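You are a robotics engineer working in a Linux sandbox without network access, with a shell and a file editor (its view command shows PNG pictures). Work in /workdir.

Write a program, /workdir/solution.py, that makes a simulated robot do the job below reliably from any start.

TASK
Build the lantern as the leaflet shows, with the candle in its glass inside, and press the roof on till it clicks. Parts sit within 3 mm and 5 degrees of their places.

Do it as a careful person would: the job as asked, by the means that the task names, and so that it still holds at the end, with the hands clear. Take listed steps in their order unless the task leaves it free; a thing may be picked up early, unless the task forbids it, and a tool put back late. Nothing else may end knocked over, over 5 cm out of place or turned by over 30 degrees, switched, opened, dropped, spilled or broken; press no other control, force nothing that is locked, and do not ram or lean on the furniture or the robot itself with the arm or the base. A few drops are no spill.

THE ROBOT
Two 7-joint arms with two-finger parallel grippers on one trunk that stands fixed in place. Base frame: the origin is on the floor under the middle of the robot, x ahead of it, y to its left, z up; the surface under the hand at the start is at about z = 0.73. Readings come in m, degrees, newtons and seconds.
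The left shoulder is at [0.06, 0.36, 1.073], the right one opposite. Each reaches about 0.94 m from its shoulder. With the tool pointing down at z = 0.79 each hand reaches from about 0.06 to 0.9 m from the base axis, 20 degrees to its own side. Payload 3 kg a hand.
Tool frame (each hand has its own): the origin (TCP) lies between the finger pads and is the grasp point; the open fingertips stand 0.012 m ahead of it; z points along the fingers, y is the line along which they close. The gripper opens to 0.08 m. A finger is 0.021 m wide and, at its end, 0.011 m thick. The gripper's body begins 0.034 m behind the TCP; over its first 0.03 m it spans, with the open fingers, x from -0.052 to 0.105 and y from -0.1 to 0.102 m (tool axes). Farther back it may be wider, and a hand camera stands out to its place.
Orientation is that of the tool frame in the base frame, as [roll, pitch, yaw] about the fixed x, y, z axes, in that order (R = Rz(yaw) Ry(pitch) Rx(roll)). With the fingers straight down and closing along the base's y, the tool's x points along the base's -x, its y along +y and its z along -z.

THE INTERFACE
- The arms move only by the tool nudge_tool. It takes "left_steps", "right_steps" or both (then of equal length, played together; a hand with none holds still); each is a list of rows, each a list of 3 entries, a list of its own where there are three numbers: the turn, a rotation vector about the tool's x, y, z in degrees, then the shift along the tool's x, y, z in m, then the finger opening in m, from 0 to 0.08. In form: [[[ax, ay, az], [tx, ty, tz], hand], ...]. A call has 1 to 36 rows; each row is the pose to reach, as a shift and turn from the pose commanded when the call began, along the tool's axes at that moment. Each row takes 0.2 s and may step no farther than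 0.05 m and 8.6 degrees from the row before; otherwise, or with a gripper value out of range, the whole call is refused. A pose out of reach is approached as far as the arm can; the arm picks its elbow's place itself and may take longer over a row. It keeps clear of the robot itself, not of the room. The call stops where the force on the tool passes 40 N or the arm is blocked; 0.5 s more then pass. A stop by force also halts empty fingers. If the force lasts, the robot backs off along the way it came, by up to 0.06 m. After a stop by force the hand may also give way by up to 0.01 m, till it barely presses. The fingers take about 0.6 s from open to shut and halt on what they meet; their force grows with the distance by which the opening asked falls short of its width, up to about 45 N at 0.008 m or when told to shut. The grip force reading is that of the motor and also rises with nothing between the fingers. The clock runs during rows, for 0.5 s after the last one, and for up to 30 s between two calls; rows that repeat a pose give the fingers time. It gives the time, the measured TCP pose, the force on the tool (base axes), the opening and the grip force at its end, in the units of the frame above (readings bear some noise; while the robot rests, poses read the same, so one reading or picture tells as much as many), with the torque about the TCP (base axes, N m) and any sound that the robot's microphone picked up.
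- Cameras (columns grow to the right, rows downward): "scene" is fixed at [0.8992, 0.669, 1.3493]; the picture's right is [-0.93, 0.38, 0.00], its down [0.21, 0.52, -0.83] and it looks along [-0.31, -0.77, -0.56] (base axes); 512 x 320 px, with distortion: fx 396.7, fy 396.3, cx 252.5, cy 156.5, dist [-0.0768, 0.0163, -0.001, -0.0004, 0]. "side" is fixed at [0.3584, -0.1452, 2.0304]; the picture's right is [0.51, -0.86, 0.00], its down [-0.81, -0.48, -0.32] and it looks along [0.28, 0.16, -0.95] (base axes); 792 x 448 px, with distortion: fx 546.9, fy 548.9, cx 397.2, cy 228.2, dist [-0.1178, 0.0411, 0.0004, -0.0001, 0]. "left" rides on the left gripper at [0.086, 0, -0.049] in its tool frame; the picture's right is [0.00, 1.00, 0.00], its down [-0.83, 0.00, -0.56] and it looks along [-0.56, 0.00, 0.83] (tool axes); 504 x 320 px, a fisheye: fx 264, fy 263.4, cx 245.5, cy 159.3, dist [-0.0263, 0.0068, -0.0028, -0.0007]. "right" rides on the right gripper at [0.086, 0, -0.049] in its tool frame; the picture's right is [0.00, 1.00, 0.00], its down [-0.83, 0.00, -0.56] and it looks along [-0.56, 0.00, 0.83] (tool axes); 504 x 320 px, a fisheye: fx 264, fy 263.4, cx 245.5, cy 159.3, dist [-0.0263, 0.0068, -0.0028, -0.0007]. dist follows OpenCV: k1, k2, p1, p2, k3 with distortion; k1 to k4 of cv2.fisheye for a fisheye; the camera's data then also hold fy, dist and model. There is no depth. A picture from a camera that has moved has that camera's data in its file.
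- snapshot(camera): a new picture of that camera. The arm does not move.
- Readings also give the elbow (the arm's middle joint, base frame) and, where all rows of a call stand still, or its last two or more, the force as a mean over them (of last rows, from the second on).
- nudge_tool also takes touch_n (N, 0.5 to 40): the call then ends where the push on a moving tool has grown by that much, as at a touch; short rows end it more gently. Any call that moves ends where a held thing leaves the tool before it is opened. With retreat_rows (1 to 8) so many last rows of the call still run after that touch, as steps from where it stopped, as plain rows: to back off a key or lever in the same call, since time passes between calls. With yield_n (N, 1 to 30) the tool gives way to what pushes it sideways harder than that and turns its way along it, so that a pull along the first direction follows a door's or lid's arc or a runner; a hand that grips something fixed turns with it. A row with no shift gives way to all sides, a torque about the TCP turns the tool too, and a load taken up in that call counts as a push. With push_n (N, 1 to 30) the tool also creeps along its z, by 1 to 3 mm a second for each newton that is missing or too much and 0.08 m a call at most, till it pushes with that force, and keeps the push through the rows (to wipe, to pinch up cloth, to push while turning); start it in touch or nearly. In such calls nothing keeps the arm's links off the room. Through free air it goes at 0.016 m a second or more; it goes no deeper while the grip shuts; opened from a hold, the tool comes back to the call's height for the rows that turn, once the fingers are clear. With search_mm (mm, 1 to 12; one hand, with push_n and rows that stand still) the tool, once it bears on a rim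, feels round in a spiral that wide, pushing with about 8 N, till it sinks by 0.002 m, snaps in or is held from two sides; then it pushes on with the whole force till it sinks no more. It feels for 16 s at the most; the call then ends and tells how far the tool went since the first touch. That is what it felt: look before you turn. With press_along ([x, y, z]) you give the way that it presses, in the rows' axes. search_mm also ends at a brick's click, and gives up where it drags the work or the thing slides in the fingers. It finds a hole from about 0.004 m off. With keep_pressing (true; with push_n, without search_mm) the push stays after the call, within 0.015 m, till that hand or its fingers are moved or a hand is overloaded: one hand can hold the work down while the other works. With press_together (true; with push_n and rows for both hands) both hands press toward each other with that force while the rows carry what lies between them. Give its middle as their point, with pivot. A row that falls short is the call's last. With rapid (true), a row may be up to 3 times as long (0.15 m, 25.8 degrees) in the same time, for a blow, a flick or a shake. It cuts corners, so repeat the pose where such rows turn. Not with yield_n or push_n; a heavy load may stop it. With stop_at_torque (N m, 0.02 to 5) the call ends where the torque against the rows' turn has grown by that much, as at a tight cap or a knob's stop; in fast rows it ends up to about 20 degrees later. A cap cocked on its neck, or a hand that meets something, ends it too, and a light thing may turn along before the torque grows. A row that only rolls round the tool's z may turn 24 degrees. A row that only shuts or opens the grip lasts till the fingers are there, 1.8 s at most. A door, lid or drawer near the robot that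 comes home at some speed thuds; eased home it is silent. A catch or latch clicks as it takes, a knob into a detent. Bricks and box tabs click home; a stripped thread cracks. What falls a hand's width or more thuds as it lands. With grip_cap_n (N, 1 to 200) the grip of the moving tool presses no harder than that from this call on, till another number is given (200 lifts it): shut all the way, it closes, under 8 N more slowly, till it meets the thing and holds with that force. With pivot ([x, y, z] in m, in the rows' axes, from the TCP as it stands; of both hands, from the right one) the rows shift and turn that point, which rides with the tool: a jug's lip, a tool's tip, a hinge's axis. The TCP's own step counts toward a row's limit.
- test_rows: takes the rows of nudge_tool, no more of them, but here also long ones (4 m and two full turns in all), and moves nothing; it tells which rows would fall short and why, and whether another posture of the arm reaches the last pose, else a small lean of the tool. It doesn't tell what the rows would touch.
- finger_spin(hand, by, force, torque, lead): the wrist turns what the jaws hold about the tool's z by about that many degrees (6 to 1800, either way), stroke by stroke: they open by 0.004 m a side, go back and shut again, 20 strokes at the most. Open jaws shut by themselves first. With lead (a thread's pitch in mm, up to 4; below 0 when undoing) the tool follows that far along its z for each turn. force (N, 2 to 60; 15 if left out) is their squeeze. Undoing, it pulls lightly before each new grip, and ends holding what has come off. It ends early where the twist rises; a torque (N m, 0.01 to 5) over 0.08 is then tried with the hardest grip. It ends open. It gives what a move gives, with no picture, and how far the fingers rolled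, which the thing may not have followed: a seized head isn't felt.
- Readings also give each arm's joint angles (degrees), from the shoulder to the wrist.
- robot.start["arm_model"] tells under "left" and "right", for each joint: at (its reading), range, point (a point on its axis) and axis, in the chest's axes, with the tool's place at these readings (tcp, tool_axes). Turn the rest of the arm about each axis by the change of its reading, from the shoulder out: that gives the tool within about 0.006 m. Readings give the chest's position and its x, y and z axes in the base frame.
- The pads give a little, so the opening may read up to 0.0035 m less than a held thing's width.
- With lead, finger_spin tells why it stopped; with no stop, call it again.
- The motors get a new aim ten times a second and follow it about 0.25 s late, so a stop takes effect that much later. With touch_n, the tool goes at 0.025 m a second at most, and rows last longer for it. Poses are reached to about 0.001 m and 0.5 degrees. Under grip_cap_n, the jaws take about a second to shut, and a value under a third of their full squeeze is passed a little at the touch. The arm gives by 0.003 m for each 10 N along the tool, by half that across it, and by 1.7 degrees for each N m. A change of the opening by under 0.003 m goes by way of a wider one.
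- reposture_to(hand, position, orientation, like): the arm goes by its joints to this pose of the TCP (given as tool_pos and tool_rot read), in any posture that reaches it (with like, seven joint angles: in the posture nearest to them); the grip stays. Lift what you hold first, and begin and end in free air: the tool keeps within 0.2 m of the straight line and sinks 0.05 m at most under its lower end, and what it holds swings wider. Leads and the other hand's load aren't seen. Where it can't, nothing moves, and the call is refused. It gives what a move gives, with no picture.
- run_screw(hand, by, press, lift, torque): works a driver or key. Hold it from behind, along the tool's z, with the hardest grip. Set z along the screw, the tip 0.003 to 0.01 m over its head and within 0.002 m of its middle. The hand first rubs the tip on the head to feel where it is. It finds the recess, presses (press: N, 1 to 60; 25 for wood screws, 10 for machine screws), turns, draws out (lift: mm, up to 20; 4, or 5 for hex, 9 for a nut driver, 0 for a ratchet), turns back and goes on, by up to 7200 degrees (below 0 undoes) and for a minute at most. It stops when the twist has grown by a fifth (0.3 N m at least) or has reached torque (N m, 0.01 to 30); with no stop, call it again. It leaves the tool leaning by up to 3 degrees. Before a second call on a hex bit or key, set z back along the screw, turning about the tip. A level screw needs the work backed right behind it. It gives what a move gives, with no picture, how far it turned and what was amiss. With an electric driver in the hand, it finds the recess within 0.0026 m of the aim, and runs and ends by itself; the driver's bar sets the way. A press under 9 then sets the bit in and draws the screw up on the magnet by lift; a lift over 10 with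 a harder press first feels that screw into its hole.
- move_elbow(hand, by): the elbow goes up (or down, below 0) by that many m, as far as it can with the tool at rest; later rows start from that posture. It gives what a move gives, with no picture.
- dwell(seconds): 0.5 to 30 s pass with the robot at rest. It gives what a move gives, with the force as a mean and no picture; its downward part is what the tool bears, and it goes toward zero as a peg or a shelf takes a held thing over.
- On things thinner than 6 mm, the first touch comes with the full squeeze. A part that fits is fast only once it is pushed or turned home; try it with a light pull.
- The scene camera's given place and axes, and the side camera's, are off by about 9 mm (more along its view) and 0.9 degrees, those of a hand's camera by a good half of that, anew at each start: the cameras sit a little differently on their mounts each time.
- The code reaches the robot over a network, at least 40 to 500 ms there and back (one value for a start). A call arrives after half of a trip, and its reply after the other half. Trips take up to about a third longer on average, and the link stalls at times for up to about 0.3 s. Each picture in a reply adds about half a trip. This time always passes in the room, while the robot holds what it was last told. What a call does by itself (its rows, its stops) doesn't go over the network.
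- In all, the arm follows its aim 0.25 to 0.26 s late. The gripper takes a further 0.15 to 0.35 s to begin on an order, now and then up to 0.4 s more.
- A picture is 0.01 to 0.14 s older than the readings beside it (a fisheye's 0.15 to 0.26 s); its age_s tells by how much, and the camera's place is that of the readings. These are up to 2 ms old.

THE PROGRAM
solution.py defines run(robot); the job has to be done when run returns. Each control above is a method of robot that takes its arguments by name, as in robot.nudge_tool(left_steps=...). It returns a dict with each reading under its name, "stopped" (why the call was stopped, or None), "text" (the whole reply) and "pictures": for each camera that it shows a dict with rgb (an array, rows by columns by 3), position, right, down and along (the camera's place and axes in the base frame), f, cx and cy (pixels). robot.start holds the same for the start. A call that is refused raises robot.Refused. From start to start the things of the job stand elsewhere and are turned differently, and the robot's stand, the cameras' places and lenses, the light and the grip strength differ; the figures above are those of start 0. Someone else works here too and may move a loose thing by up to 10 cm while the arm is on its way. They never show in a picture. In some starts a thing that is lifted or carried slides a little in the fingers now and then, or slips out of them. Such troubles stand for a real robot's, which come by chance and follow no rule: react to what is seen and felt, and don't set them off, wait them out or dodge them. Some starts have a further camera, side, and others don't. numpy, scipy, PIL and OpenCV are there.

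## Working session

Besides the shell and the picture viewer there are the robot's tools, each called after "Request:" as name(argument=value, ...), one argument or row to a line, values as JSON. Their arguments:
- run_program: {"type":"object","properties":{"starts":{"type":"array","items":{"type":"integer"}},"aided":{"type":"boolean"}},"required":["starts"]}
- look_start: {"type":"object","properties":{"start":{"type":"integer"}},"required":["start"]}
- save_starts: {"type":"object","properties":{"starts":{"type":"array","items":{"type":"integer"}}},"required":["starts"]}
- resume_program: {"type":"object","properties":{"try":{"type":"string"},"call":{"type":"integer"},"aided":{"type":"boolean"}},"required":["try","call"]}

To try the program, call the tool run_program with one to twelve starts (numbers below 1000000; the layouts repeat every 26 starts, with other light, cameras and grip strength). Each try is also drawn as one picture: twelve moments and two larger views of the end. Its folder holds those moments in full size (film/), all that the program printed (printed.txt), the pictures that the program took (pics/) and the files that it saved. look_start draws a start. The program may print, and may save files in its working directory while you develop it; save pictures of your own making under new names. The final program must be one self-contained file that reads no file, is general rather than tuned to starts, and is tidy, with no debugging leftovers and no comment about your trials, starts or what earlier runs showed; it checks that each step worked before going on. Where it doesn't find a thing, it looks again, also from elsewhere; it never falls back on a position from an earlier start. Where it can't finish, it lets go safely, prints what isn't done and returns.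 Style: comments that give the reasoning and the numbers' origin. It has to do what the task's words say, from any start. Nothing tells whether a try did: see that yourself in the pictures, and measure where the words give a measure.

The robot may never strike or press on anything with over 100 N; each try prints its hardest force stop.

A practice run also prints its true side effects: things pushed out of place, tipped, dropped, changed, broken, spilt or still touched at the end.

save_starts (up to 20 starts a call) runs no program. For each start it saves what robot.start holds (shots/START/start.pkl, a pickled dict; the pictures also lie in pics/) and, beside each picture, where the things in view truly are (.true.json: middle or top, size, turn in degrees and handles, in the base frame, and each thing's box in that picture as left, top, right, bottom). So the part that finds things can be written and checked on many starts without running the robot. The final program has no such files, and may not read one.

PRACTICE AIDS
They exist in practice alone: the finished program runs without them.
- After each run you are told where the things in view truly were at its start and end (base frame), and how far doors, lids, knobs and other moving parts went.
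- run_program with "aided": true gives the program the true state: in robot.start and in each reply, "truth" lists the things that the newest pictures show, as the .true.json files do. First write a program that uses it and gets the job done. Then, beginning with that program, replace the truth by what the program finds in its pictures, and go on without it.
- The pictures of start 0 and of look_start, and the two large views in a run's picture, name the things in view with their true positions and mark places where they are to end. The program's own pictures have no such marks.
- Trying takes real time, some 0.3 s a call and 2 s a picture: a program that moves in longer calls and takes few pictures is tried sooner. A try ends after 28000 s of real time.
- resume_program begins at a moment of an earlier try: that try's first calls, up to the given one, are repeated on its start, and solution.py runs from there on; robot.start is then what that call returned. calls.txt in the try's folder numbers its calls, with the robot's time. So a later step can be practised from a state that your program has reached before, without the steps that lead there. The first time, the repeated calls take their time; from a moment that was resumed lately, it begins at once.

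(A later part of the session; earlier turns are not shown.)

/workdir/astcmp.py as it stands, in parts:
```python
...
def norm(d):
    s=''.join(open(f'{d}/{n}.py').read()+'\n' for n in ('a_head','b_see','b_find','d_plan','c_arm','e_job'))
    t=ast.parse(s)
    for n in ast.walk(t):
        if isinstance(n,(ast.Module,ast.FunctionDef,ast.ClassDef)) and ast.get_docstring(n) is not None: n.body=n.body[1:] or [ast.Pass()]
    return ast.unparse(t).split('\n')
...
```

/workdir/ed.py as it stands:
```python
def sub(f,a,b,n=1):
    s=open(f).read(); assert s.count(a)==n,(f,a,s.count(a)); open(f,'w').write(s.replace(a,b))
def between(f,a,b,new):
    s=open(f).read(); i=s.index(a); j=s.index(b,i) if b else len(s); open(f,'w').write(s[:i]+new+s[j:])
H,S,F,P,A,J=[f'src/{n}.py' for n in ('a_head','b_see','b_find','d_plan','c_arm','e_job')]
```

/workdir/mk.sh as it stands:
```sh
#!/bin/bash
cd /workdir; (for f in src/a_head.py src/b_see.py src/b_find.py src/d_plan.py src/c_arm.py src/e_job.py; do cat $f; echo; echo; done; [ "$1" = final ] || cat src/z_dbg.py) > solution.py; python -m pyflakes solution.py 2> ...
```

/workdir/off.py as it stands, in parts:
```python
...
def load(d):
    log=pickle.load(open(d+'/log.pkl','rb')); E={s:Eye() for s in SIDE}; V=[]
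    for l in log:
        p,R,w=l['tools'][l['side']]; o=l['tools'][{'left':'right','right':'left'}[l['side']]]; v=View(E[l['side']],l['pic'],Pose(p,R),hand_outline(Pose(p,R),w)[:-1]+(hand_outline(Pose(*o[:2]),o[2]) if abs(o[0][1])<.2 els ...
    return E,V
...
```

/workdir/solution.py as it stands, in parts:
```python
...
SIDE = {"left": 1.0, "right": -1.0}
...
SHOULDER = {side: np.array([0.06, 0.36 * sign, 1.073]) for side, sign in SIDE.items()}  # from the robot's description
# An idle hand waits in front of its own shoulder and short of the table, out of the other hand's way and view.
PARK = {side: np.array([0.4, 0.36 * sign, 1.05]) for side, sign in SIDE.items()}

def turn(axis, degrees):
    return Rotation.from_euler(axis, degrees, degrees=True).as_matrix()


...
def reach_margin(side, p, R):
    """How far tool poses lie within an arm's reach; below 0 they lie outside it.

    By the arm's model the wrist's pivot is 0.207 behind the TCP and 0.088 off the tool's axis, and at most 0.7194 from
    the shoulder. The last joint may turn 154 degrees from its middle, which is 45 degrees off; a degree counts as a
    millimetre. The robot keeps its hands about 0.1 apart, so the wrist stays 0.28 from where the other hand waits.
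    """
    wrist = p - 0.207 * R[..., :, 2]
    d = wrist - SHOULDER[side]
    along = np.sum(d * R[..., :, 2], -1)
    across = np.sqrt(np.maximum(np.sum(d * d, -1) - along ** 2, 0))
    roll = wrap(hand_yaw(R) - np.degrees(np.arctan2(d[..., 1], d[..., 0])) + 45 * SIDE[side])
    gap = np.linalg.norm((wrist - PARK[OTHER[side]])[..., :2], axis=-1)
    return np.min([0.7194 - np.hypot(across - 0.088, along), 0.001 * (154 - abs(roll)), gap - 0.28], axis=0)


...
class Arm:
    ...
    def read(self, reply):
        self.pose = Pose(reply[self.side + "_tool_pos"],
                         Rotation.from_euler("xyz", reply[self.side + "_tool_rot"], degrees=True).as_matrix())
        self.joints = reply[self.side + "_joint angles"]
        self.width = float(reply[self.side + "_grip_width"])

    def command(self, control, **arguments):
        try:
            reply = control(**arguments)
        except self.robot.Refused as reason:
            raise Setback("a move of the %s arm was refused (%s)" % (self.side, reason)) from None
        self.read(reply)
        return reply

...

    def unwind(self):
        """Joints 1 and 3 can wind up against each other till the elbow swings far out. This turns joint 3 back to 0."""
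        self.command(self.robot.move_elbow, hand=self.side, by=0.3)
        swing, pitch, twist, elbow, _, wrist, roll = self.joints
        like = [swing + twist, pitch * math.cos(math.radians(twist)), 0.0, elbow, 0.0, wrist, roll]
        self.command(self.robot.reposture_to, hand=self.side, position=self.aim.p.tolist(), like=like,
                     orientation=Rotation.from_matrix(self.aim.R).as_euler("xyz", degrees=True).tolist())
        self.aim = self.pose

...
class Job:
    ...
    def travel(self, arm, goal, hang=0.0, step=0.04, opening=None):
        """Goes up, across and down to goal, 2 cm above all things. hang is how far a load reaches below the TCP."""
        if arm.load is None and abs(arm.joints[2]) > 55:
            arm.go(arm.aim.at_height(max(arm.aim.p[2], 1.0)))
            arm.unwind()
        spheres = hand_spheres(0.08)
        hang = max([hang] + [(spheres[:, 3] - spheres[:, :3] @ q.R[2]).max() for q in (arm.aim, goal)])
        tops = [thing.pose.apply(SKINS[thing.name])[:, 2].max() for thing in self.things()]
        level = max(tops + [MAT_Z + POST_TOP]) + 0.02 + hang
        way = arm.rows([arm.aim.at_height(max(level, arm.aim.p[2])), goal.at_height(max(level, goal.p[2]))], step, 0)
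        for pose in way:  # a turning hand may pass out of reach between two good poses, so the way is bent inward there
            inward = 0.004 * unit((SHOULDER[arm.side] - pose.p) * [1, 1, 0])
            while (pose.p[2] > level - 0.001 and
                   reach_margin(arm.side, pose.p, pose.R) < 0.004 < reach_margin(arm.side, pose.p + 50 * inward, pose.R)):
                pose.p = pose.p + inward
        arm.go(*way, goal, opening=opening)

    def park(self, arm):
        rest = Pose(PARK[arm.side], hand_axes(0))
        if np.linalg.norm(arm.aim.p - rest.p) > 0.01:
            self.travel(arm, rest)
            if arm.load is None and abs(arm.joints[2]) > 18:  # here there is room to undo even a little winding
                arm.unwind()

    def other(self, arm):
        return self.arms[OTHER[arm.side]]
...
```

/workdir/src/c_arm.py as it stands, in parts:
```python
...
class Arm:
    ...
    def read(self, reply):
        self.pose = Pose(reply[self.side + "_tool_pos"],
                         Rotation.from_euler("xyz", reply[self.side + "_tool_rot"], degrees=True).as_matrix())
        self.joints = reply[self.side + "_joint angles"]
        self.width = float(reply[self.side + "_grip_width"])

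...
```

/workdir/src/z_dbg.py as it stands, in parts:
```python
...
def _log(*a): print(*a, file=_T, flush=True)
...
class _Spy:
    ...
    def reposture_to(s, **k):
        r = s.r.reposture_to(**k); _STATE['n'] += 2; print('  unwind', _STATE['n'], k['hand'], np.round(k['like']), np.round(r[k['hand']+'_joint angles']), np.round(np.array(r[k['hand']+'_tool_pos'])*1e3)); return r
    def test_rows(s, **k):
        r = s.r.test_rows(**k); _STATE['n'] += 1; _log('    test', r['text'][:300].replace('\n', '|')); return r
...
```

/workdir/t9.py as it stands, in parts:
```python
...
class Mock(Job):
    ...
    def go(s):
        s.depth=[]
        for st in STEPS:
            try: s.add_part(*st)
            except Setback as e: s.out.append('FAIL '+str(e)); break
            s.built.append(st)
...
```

```bash
cd /workdir; grep -E '^ +[0-9]+ r ' runs/028_start18/trace.txt | awk '($1>=160 && $1<=176) || ($1>=244 && $1<=262) || ($1>=286 && $1<=304) || $1>=320' | sed -E 's/F \[[^]]*\] w [0-9.]+ [0-9.]+//' | cut -c1-130
```

```text
      160 r 340.7 [759.2 -57.6 775.9]  J [26, 62, -5, 65, 5, 53, -34] E [348, -225, 1150]  
      161 r 341.9 [760.6 -57.7 775.9]  J [26, 62, -5, 64, 5, 53, -34] E [347, -222, 1146]  
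      162 r 343.1 [760.6 -57.7 776. ]  J [26, 62, -5, 64, 5, 53, -34] E [347, -222, 1146]  
      163 r 344.3 [759.9 -59.1 775.2]  J [26, 62, -5, 65, 5, 53, -34] E [349, -226, 1149]  
      164 r 345.4 [759.5 -58.1 776.3]  J [27, 62, -5, 65, 5, 53, -34] E [347, -225, 1147]  
      165 r 347.4 [759.6 -58.2 776.1]  J [27, 62, -5, 65, 5, 53, -34] E [348, -225, 1149]  
      166 r 348.8 [759.3 -58.2 798.3]  J [27, 60, -5, 66, 5, 54, -34] E [345, -226, 1161]  candle[760,-58,792]y-115t0
      167 r 355.5 [750.2 -86.2 785.7]  J [26, 52, -6, 86, -148, 14, -19] E [332, -236, 1203]  candle[755,-86,782]y26t55
      168 r 357.4 [749.9 -86.4 785.2]  J [26, 52, -7, 86, -148, 14, -19] E [332, -236, 1203]  candle[739,-78,756]y96t90
      169 r 358.6 [748.9 -85.3 865.4]  J [30, 43, -12, 90, -142, 8, -23] E [306, -234, 1247]  
      170 r 364.5 [ 438.2 -329.4 1026.4]  J [35, -26, -28, 148, -15, 62, -5] E [19, -434, 1389] ['the right forearm leant on somet
      171 r 366.5 [ 436.4 -331.4 1027.3]  J [30, -26, -24, 148, -13, 62, -6] E [15, -423, 1393] ['the right forearm leant on somet
      172 r 368.8 [ 420.9 -344.  1036.4]  J [23, -31, -20, 152, -12, 61, -1] E [-18, -425, 1384] ['the right forearm leant on some
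      173 r 370.4 [ 399.9 -359.6 1049.1]  J [18, -38, -17, 156, -12, 61, 10] E [-59, -426, 1370] ['hardest press of base, trunk or
      244 r 545.8 [ 714.8 -111.2  890.2]  J [13, 38, 9, 90, -8, 52, -35] E [312, -286, 1267] ['hardest press of base, trunk or arm
      246 r 549.0 [ 752.7 -110.6  890. ]  J [6, 47, 19, 78, -17, 58, -92] E [339, -306, 1232] ['hardest press of base, trunk or ar
      247 r 550.4 [ 752.7 -110.6  890.1]  J [6, 47, 19, 78, -17, 58, -92] E [339, -306, 1232] ['hardest press of base, trunk or ar
      249 r 586.7 [708.1 -82.5 801. ]  J [39, 46, -16, 109, 6, -1, 18] E [292, -200, 1238] ['hardest press of base, trunk or arm s
      250 r 588.9 [708.1 -82.5 801.1]  J [39, 46, -15, 109, 6, -1, 18] E [292, -200, 1238] ['hardest press of base, trunk or arm s
      252 r 591.4 [718.8 -81.2 780. ]  J [38, 50, -15, 105, 7, -1, 19] E [301, -197, 1217] ['hardest press of base, trunk or arm s
      253 r 592.6 [719.8 -81.2 778.8]  J [38, 50, -15, 104, 7, -1, 19] E [303, -194, 1214] ['hardest press of base, trunk or arm s
      254 r 593.7 [720.1 -79.8 779.1]  J [38, 50, -15, 104, 6, 0, 18] E [305, -196, 1218] ['hardest press of base, trunk or arm so
      255 r 594.9 [719.3 -79.8 779.1]  J [38, 50, -14, 104, 7, -1, 18] E [305, -198, 1216] ['hardest press of base, trunk or arm s
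      256 r 596.1 [719.3 -79.8 779.1]  J [38, 50, -14, 104, 7, -1, 18] E [305, -198, 1216] ['hardest press of base, trunk or arm s
      257 r 597.3 [719.3 -79.8 779. ]  J [38, 50, -14, 104, 7, -1, 18] E [305, -198, 1216] ['hardest press of base, trunk or arm s
      258 r 598.5 [720.1 -80.5 780.4]  J [38, 50, -15, 104, 6, -1, 19] E [306, -194, 1216] ['hardest press of base, trunk or arm s
      259 r 600.5 [733.2 -77.8 758. ]  J [37, 54, -14, 99, 7, 0, 19] E [313, -192, 1193] ['hardest press of base, trunk or arm so 
      260 r 601.6 [733.  -79.  757.5]  J [36, 54, -13, 99, 6, 0, 18] E [316, -196, 1194] ['hardest press of base, trunk or arm so 
      261 r 602.8 [733.  -78.5 756.5]  J [36, 54, -13, 99, 6, 0, 18] E [316, -196, 1194] ['hardest press of base, trunk or arm so 
      262 r 604.0 [732.  -78.5 756.8]  J [37, 54, -14, 100, 7, -1, 19] E [314, -194, 1194] ['hardest press of base, trunk or arm s
      287 r 656.3 [ 636.2 -360.4 1016.3]  J [19, 14, -20, 107, 5, 69, -4] E [214, -338, 1360] ['hardest press of base, trunk or ar
      288 r 657.7 [ 636.2 -360.7 1016.9]  J [19, 14, -20, 107, 5, 69, -3] E [214, -337, 1361] ['hardest press of base, trunk or ar
      290 r 660.2 [ 754.8 -269.4 1015.4]  J [19, 39, -18, 70, 11, 83, 2] E [314, -296, 1269] ['hardest press of base, trunk or arm
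      291 r 661.6 [ 754.6 -269.5 1015.8]  J [19, 39, -18, 70, 11, 83, 2] E [315, -298, 1269] ['hardest press of base, trunk or arm
      293 r 664.6 [ 736.8  -50.3 1017.3]  J [29, 52, -11, 46, 12, 92, 20] E [330, -230, 1205] ['hardest press of base, trunk or ar
      294 r 666.0 [ 736.8  -50.5 1017.4]  J [29, 52, -11, 46, 12, 92, 20] E [330, -232, 1204] ['hardest press of base, trunk or ar
      296 r 668.4 [ 636.1 -120.8 1017.1]  J [33, 22, -14, 96, 9, 72, 17] E [231, -271, 1335] ['hardest press of base, trunk or arm
      297 r 669.8 [ 635.9 -120.8 1016.8]  J [33, 22, -14, 96, 9, 72, 17] E [231, -271, 1335] ['hardest press of base, trunk or arm
      299 r 696.5 [ 414.5 -343.4 1043.7]  J [21, -34, -17, 154, -11, 60, 12] E [-31, -424, 1380] ['the right forearm leant on some
      300 r 697.8 [ 399.7 -359.9 1048.6]  J [19, -38, -18, 156, -13, 61, 10] E [-60, -430, 1369] ['hardest press of base, trunk or
      320 r 729.7 [ 734.4  -49.4 1015.8]  J [30, 51, -13, 48, 14, 91, 20] E [327, -227, 1208] ['hardest press of base, trunk or ar
      321 r 731.0 [ 734.4  -49.4 1015.9]  J [30, 51, -13, 48, 14, 91, 20] E [327, -227, 1208] ['hardest press of base, trunk or ar
      323 r 733.5 [ 634.9 -120.2 1015.5]  J [35, 22, -16, 96, 10, 72, 16] E [229, -269, 1338] ['hardest press of base, trunk or ar
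      324 r 734.9 [ 635.1 -120.  1015.3]  J [35, 22, -16, 96, 10, 72, 16] E [229, -269, 1338] ['hardest press of base, trunk or ar
      326 r 754.2 [ 433.2 -322.3 1043.3]  J [29, -30, -23, 150, -12, 60, 16] E [-5, -432, 1382] ['the right forearm leant on somet
      327 r 756.6 [ 427.8 -326.6 1041.2]  J [25, -30, -19, 151, -11, 60, 14] E [-14, -423, 1385] ['the right forearm leant on some
      328 r 758.1 [ 409.6 -347.8 1045.5]  J [22, -36, -20, 155, -13, 61, 13] E [-44, -430, 1374] ['the right forearm leant on some
      329 r 760.2 [ 407.2 -350.7 1046.6]  J [19, -36, -16, 155, -11, 61, 10] E [-48, -421, 1374] ['the right forearm leant on some
      330 r 761.6 [ 399.6 -360.7 1050. ]  J [18, -38, -17, 156, -12, 62, 9] E [-62, -422, 1372] ['hardest press of base, trunk or 
```

```bash
cd /workdir; python - <<'E'
import pickle,numpy as np
s=pickle.load(open('shots/0/start.pkl','rb'))
m=s['arm_model']['right']
print(type(m), m.keys() if isinstance(m,dict) else '')
print(m)
E
```

```text
<class 'dict'> dict_keys(['at', 'range', 'point', 'axis', 'slides', 'tcp', 'tool_axes'])
{'at': [12.63, 4.54, 4.76, 112.68, -0.42, 62.79, 17.56], 'range': [[-164.0, 164.0], [-99.0, 99.0], [-164.0, 164.0], [6.0, 174.0], [-164.0, 164.0], [-33.0, 179.0], [-209.0, 119.0]], 'point': [[0.06, -0.36, 0.0], [0.06, -0.36, 0.0], [0.0844, -0.3545, 0.315], [0.1629, -0.3299, 0.3085], [0.5246, -0.216, 0.2063], [0.5246, -0.216, 0.2063], [0.6085, -0.1894, 0.0993]], 'axis': [[0.0, 0.0, 1.0], [-0.2187, 0.9758, 0.0], [0.0773, 0.0173, 0.9969], [-0.2987, 0.9543, 0.0066], [0.8479, 0.2685, -0.4572], [-0.3019, 0.9533, 0.0], [0.0001, 0.0, -1.0]], 'slides': [False, False, False, False, False, False, False], 'tcp': [0.6085, -0.1894, -0.0007], 'tool_axes': [[-1.0, -0.0001, -0.0001], [-0.0001, 1.0, 0.0], [0.0001, 0.0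, -1.0]]}
```

```bash
cd /workdir; cat > elb.py <<'E'
import sys,re,glob,numpy as np
for r in sys.argv[1:]:
  for d in sorted(glob.glob(f'runs/{r}_*')):
    T=open(d+'/trace.txt').read(); m=re.search(r'fit frame \d+ .*?-> \[([-\d.]+),([-\d.]+)',T)
    if not m: continue
    wall=float(m[2])-628
    R=[(int(m[1]),[round(float(x)) for x in m[2].split()],eval(m[3]),eval(m[4])) for m in re.finditer(r'^ +(\d+) r [\d.]+ \[([^\]]*)\].*? J (\[.*?\]) E (\[.*?\])',T,re.M)]
    w=min(R,key=lambda r:r[3][1]); print(d[5:],'wall',round(wall),'gap',round(w[3][1]-124-wall),*w)
E
python elb.py 024 025 026 027
```

```text
024_start1 wall -598 gap 93 353 [499, -422, 998] [7, -13, -15, 144, -4, 48, -5] [70, -381, 1399]
024_start16 wall -648 gap 152 1 [500, -421, 999] [0, -12, -8, 144, -2, 48, -6] [75, -372, 1399]
024_start17 wall -648 gap 141 293 [494, -204, 1089] [20, -24, -2, 147, 13, 40, -36] [11, -383, 1395]
024_start19 wall -698 gap 162 87 [638, -136, 835] [-25, 46, 50, 108, -47, 48, -135] [327, -412, 1254]
024_start2 wall -648 gap 139 181 [499, -204, 1089] [22, -23, -4, 146, 11, 40, -35] [16, -385, 1395]
024_start21 wall -598 gap 96 336 [502, -417, 1003] [6, -12, -13, 143, -4, 49, -4] [72, -378, 1398]
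024_start3 wall -648 gap 148 187 [495, -203, 1088] [18, -24, 0, 146, 14, 40, -36] [8, -376, 1400]
024_start33 wall -598 gap 97 70 [616, -430, 1016] [-5, 10, -1, 112, -4, 67, -19] [198, -377, 1373]
025_start0 wall -648 gap 132 151 [638, -452, 1016] [-16, 15, 8, 106, -4, 70, -6] [215, -392, 1358]
025_start10 wall -648 gap 125 280 [499, -420, 999] [20, -14, -28, 144, -9, 48, -1] [66, -399, 1398]
025_start12 wall -648 gap 114 184 [760, -170, 800] [-19, 61, 38, 81, -5, 47, -91] [369, -410, 1171]
025_start22 wall -548 gap 46 85 [612, -430, 1015] [-9, 10, 2, 112, -4, 67, -19] [196, -378, 1372]
025_start3 wall -648 gap 115 95 [639, -229, 831] [-12, 52, 10, 88, 49, 90, 36] [357, -409, 1200]
025_start5 wall -648 gap 93 63 [668, -284, 869] [-17, 58, 12, 72, 40, 103, 42] [363, -431, 1172]
026_start0 wall -648 gap 137 417 [500, -422, 998] [12, -13, -20, 144, -6, 49, -4] [68, -387, 1397]
026_start10 wall -648 gap 119 184 [500, -421, 1002] [26, -15, -33, 144, -10, 50, 0] [67, -405, 1395]
026_start12 wall -648 gap 112 107 [660, -191, 805] [-21, 41, 33, 114, 18, 27, -101] [317, -412, 1266]
026_start22 wall -548 gap 36 178 [637, -420, 1017] [-15, 14, 10, 106, -4, 70, -4] [217, -388, 1359]
026_start3 wall -648 gap 152 1 [499, -419, 1001] [0, -13, -8, 144, -2, 49, -6] [73, -372, 1399]
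026_start5 wall -648 gap 66 103 [638, -320, 806] [-32, 37, 31, 116, 17, 38, -113] [292, -458, 1282]
027_start1 wall -598 gap 26 108 [719, -284, 804] [-26, 50, 31, 95, 7, 48, -111] [338, -448, 1219]
027_start12 wall -648 gap 130 241 [496, -203, 1090] [25, -24, -7, 146, 9, 40, -33] [14, -394, 1395]
027_start18 wall -548 gap 19 110 [378, -420, 998] [7, -37, -19, 163, -14, 53, 0] [-63, -405, 1371]
027_start21 wall -598 gap 42 305 [378, -420, 997] [14, -40, -27, 164, -21, 54, 4] [-72, -432, 1363]
027_start24 wall -698 gap 148 71 [760, -199, 816] [-23, 60, 41, 83, -12, 50, -90] [363, -426, 1182]
027_start3 wall -648 gap 111 263 [499, -204, 1090] [34, -24, -16, 146, 4, 39, -29] [23, -413, 1396]
```

```bash
cd /workdir; python - <<'E'
from ed import *
between(H,'# An idle hand waits','def turn','''# An idle hand waits in front of its own shoulder and short of the table, out of the other hand's way. At this height
# the upper arm stands upright, so the elbow stays in however the shoulder is twisted.
PARK = {side: np.array([0.46, 0.37 * sign, 0.88]) for side, sign in SIDE.items()}


''')
sub(P,'''millimetre. The robot keeps its hands about 0.1 apart, so the wrist stays 0.28 from where the other hand waits.''',
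'''millimetre. The robot keeps its hands, each 0.2 long, 0.1 apart: so the wrist stays 0.3 from where the other waits.''')
sub(P,'gap - 0.28','gap - 0.3')
sub(A,'''        self.joints = reply[self.side + "_joint angles"]
''','''        self.joints, self.elbow = reply[self.side + "_joint angles"], reply[self.side + "_elbow"]
''')
sub(A,'''    def unwind(self):
        """Joints 1 and 3 can wind up against each other till the elbow swings far out. This turns joint 3 back to 0."""
        self.command(self.robot.move_elbow, hand=self.side, by=0.3)
''','''    def raise_elbow(self):
        """At its highest the elbow stands between shoulder and wrist, and so takes up no room to the side."""
        self.command(self.robot.move_elbow, hand=self.side, by=0.3)

    def unwind(self):
        """Joints 1 and 3 can wind up against each other till the elbow swings far out. This turns joint 3 back to 0."""
        self.raise_elbow()
''')
sub(J,'''        for pose in way:  # a turning hand may pass out of reach between two good poses, so the way is bent inward there
            inward''','''        leg = []
        for pose in way:
            # A turning hand may pass out of reach between two good poses, so the way is bent inward there.
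            inward''')
sub(J,'''                pose.p = pose.p + inward
        arm.go(*way, goal, opening=opening)
''','''                pose.p = pose.p + inward
            leg.append(pose)
            # It also draws the elbow out toward the wall, so after each 40 degrees that is brought back if it has
            # come as far out as the shoulder.
            if np.linalg.norm(pose.R - arm.aim.R) > 1.0:
                arm.go(*leg, opening=opening)
                leg = []
                if abs(arm.elbow[1]) > abs(SHOULDER[arm.side][1]):
                    arm.raise_elbow()
        arm.go(*leg, goal, opening=opening)
''')
sub('src/z_dbg.py','''    def test_rows(s, **k):''','''    def move_elbow(s, **k):
        r = s.r.move_elbow(**k); side = k['hand']; _STATE['n'] += 1
        _log('     ', _STATE['n'], side[0], r['t'], np.array(r[side+'_tool_pos'])*1e3, 'ELBOW', 'J', np.round(r[side+'_joint angles']).astype(int).tolist(), 'E', np.round(np.array(r[side+'_elbow'])*1e3).astype(int).tolist(), [l for l in r['text'].split('\\n') if not l.startswith(('left_', 'right_', 'chest', 't:', 'stops so far'))]); return r
    def test_rows(s, **k):''')
sub('src/z_dbg.py',"_STATE['n'] += 2; print('  unwind'","_STATE['n'] += 1; print('  unwind'")
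E
./mk.sh; cat src/z_tip.py >> solution.py; echo "_SEED, _TIP, _UPTO = 1, ['glass','candle'], 2" >> solution.py; (python t9.py "range(0,13)" & python t9.py "range(13,26)"; wait) 2>&1 | sort -n | cut -c1-200
```

```text
1339 solution.py
1 1 slide[-42.   0.] ca:l6/l25c13>[ 0.12 -0.11] slide[42. -0.] [79, 71, 79, 79] 29
2 2 gl:r7/l15c12>[ 0.13 -0.06] [79, 71, 79, 79] 12
6 6 gl:r6/l20c12>[ 0.13 -0.02] [79, 71, 79, 79] 16
8 8 ca:r7/l30c19>[ 0.11 -0.07] [79, 71, 79, 79] 12
9 9 gl:r6/l30c17>[ 0.13 -0.05] [79, 71, 79, 79] 13
11 11 ca:r10/l10c15>[ 0.13 -0.07] [79, 71, 79, 79] 10
16 16 slide[-15. -26.] slide[15. 26.] [79, 71, 79, 79] 25
18 18 gl:l10/l15c14>[-0.06  0.17] ca:r11/l0c13>[-0.06 -0.13] [79, 79, 79, 79] 17
21 21 gl:r4/l0c3 [79, 71, 79, 79] 40
23 23 gl:r7/l25c19>[-0.01 -0.12] [79, 71, 79, 79] 19
24 24 gl:r5/l25c13>[ 0.08 -0.13] [79, 71, 79, 79] 32
```

Request:
run_program(
  starts=[18,22,1],
  aided=true,
)

```text
start 18: the program ran to its end; ended at 1020 s after 403 calls; force stops 0; side effects: none; picture: runs/029_start18/film.png
truly, at the start (base frame, m): amber votive glass middle [0.709, 0.182, 0.759], turned 110.0 degrees; striped votive candle middle [0.76, -0.058, 0.77], turned -116.0 degrees; lantern pane middle [0.815, 0.367, 0.783], turned 0.0 degrees; lantern pane middle [0.815, 0.267, 0.783], turned 0.0 degrees; lantern pane middle [0.815, 0.317, 0.783], turned 0.0 degrees; lantern pane middle [0.815, 0.217, 0.783], turned 0.0 degrees; lantern roof middle [0.857, -0.051, 0.77], turned 79.0 degrees; lantern frame middle [0.78, 0.08, 0.79], turned -90.0 degrees
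truly, at the end (base frame, m): amber votive glass middle [0.713, 0.215, 0.761], turned -90.0 degrees; striped votive candle middle [0.76, -0.058, 0.77], turned -115.0 degrees; lantern pane middle [0.815, 0.367, 0.783], turned 0.0 degrees; lantern pane middle [0.815, 0.267, 0.783], turned 0.0 degrees; lantern pane middle [0.815, 0.317, 0.783], turned 0.0 degrees; lantern pane middle [0.815, 0.217, 0.783], turned 0.0 degrees; lantern roof middle [0.857, -0.051, 0.77], turned 79.0 degrees; door middle [0.1, -0.572, 0.999], turned to 0.0 degrees (shut 0.0, open 100.0); lantern frame middle [0.78, 0.08, 0.79], turned -90.0 degrees
truly, parts that move: door turns from 0 (shut) to 100 (open) degrees: 0 at the start, 0 to 0 on the way, 0 at the end
  > 51 set_aside glass[708.8,181.9,738.9]y-0.0t0.0 left s9.9 pick y-20 l15 put y-0 [715.0,250.0,739.0]y0.0t0.0
  @ 70 Looking again: tipped
  @ 116 Looking again: no hand can get at the glass
  @ 162 Looking again: the glass is not to be seen
  @ 209 Looking again: no hand can get at the glass
  unwind 241 right [ -2.  -3.   0. 157.   0.  26.   1.] [  6.  -3.  -7. 156.  -1.  26.  -1.] [ 460. -370.  880.]
  @ 258 Looking again: no hand can get at the glass
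  @ 305 Looking again: no hand can get at the glass
  @ 352 Looking again: no hand can get at the glass
  @ 398 Looking again: no hand can get at the glass
Not in place: glass, candle, red pane, red pane, green pane, green pane, roof
t 1020.2 cpu 809

start 22: the program ran to its end; ended at 681 s after 344 calls; force stops 0; side effects: none; picture: runs/029_start22/film.png
truly, at the start (base frame, m): amber votive glass middle [0.589, -0.03, 0.759], turned 93.0 degrees; striped votive candle middle [0.783, 0.045, 0.77], turned -27.0 degrees; lantern pane middle [0.715, 0.367, 0.783], turned 0.0 degrees; lantern pane middle [0.715, 0.267, 0.783], turned 0.0 degrees; lantern pane middle [0.715, 0.317, 0.783], turned 0.0 degrees; lantern pane middle [0.715, 0.217, 0.783], turned 0.0 degrees; lantern roof middle [0.722, -0.19, 0.77], turned 0.0 degrees; lantern frame middle [0.68, 0.08, 0.79], turned -90.0 degrees; lantern board middle [0.735, 0.08, 0.743], turned -90.0 degrees
truly, at the end (base frame, m): amber votive glass middle [0.68, 0.081, 0.771], turned 67.0 degrees; striped votive candle middle [0.679, 0.08, 0.787], turned -7.0 degrees; lantern pane middle [0.715, 0.367, 0.783], turned 0.0 degrees; lantern pane middle [0.715, 0.267, 0.783], turned 0.0 degrees; lantern pane middle [0.715, 0.317, 0.783], turned 0.0 degrees; lantern pane middle [0.715, 0.217, 0.783], turned 0.0 degrees; lantern roof middle [0.722, -0.19, 0.77], turned 0.0 degrees; lantern frame middle [0.68, 0.08, 0.79], turned -90.0 degrees; lantern board middle [0.735, 0.08, 0.743], turned -90.0 degrees; lantern leaflet middle [1.024, 0.102, 0.863], turned -91.0 degrees
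  @ 86 Looking again: tipped
  > 132 set_aside glass[589.5,-29.5,762.3]y-65.9t92.2 right s4.7 pick y169 l48 put y180 [610.0,-80.0,761.0]y0.0t90.0
  > 196 set_aside glass[651.8,-78.3,761.6]y68.5t89.5 right s7.3 pick y-0 l29 put y165 [655.0,-95.0,739.0]y0.0t0.0
  unwind 267 right [ -2.  -3.   0. 157.   0.  26.  -0.] [  2.  -3.  -4. 156.  -0.  26.  -1.] [ 460. -370.  880.]
enough
t 680.5 cpu 379

start 1: the program ran to its end; ended at 855 s after 428 calls; force stops 0; side effects: lantern glass broken; picture: runs/029_start1/film.png
truly, at the start (base frame, m): amber votive glass middle [0.7, -0.199, 0.759], turned 40.0 degrees; striped votive candle middle [0.832, 0.007, 0.77], turned -44.0 degrees; lantern pane middle [0.765, 0.317, 0.783], turned 0.0 degrees; lantern pane middle [0.765, 0.217, 0.783], turned 0.0 degrees; lantern pane middle [0.765, 0.267, 0.783], turned 0.0 degrees; lantern pane middle [0.765, 0.167, 0.783], turned 0.0 degrees; lantern roof middle [0.819, -0.21, 0.77], turned 136.0 degrees; lantern frame middle [0.73, 0.03, 0.79], turned -90.0 degrees; lantern board middle [0.785, 0.03, 0.743], turned -90.0 degrees
truly, at the end (base frame, m): amber votive glass middle [9.455, 8.46, -59.983], turned -160.0 degrees; striped votive candle middle [0.832, 0.007, 0.77], turned -44.0 degrees; lantern pane middle [0.765, 0.317, 0.783], turned 0.0 degrees; lantern pane middle [0.765, 0.217, 0.783], turned 0.0 degrees; lantern pane middle [0.765, 0.267, 0.783], turned 0.0 degrees; lantern pane middle [0.765, 0.167, 0.783], turned 0.0 degrees; lantern roof middle [0.819, -0.21, 0.77], turned 136.0 degrees; lantern frame middle [0.73, 0.03, 0.79], turned -90.0 degrees
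  @ 85 Looking again: tipped
  > 131 set_aside glass[659.1,-182.0,761.7]y106.2t90.7 right s8.3 pick y-6 l2 put y-0 [670.0,-260.0,761.0]y0.0t90.0
  ! 143 heard: crash
  ! 143 stopped in row 8 (right hand): the held thing left the tool; the commanded pose is now the measured one
  @ 143 Looking again: the part has slipped from the right hand
  @ 189 Looking again: the glass is not to be seen
  > 236 slide_frame 
  @ 236 Looking again: no hand can get at the glass
  @ 282 Looking again: the glass is not to be seen
  @ 327 Looking again: the glass is not to be seen
  unwind 359 right [ -2.  -3.   0. 156.   0.  27.   1.] [  7.  -3.  -8. 156.  -1.  27.  -1.] [ 460. -370.  880.]
  @ 376 Looking again: the glass is not to be seen
  @ 423 Looking again: the glass is not to be seen
Not in place: glass, candle, red pane, red pane, green pane, green pane, roof
t 854.6 cpu 657
```

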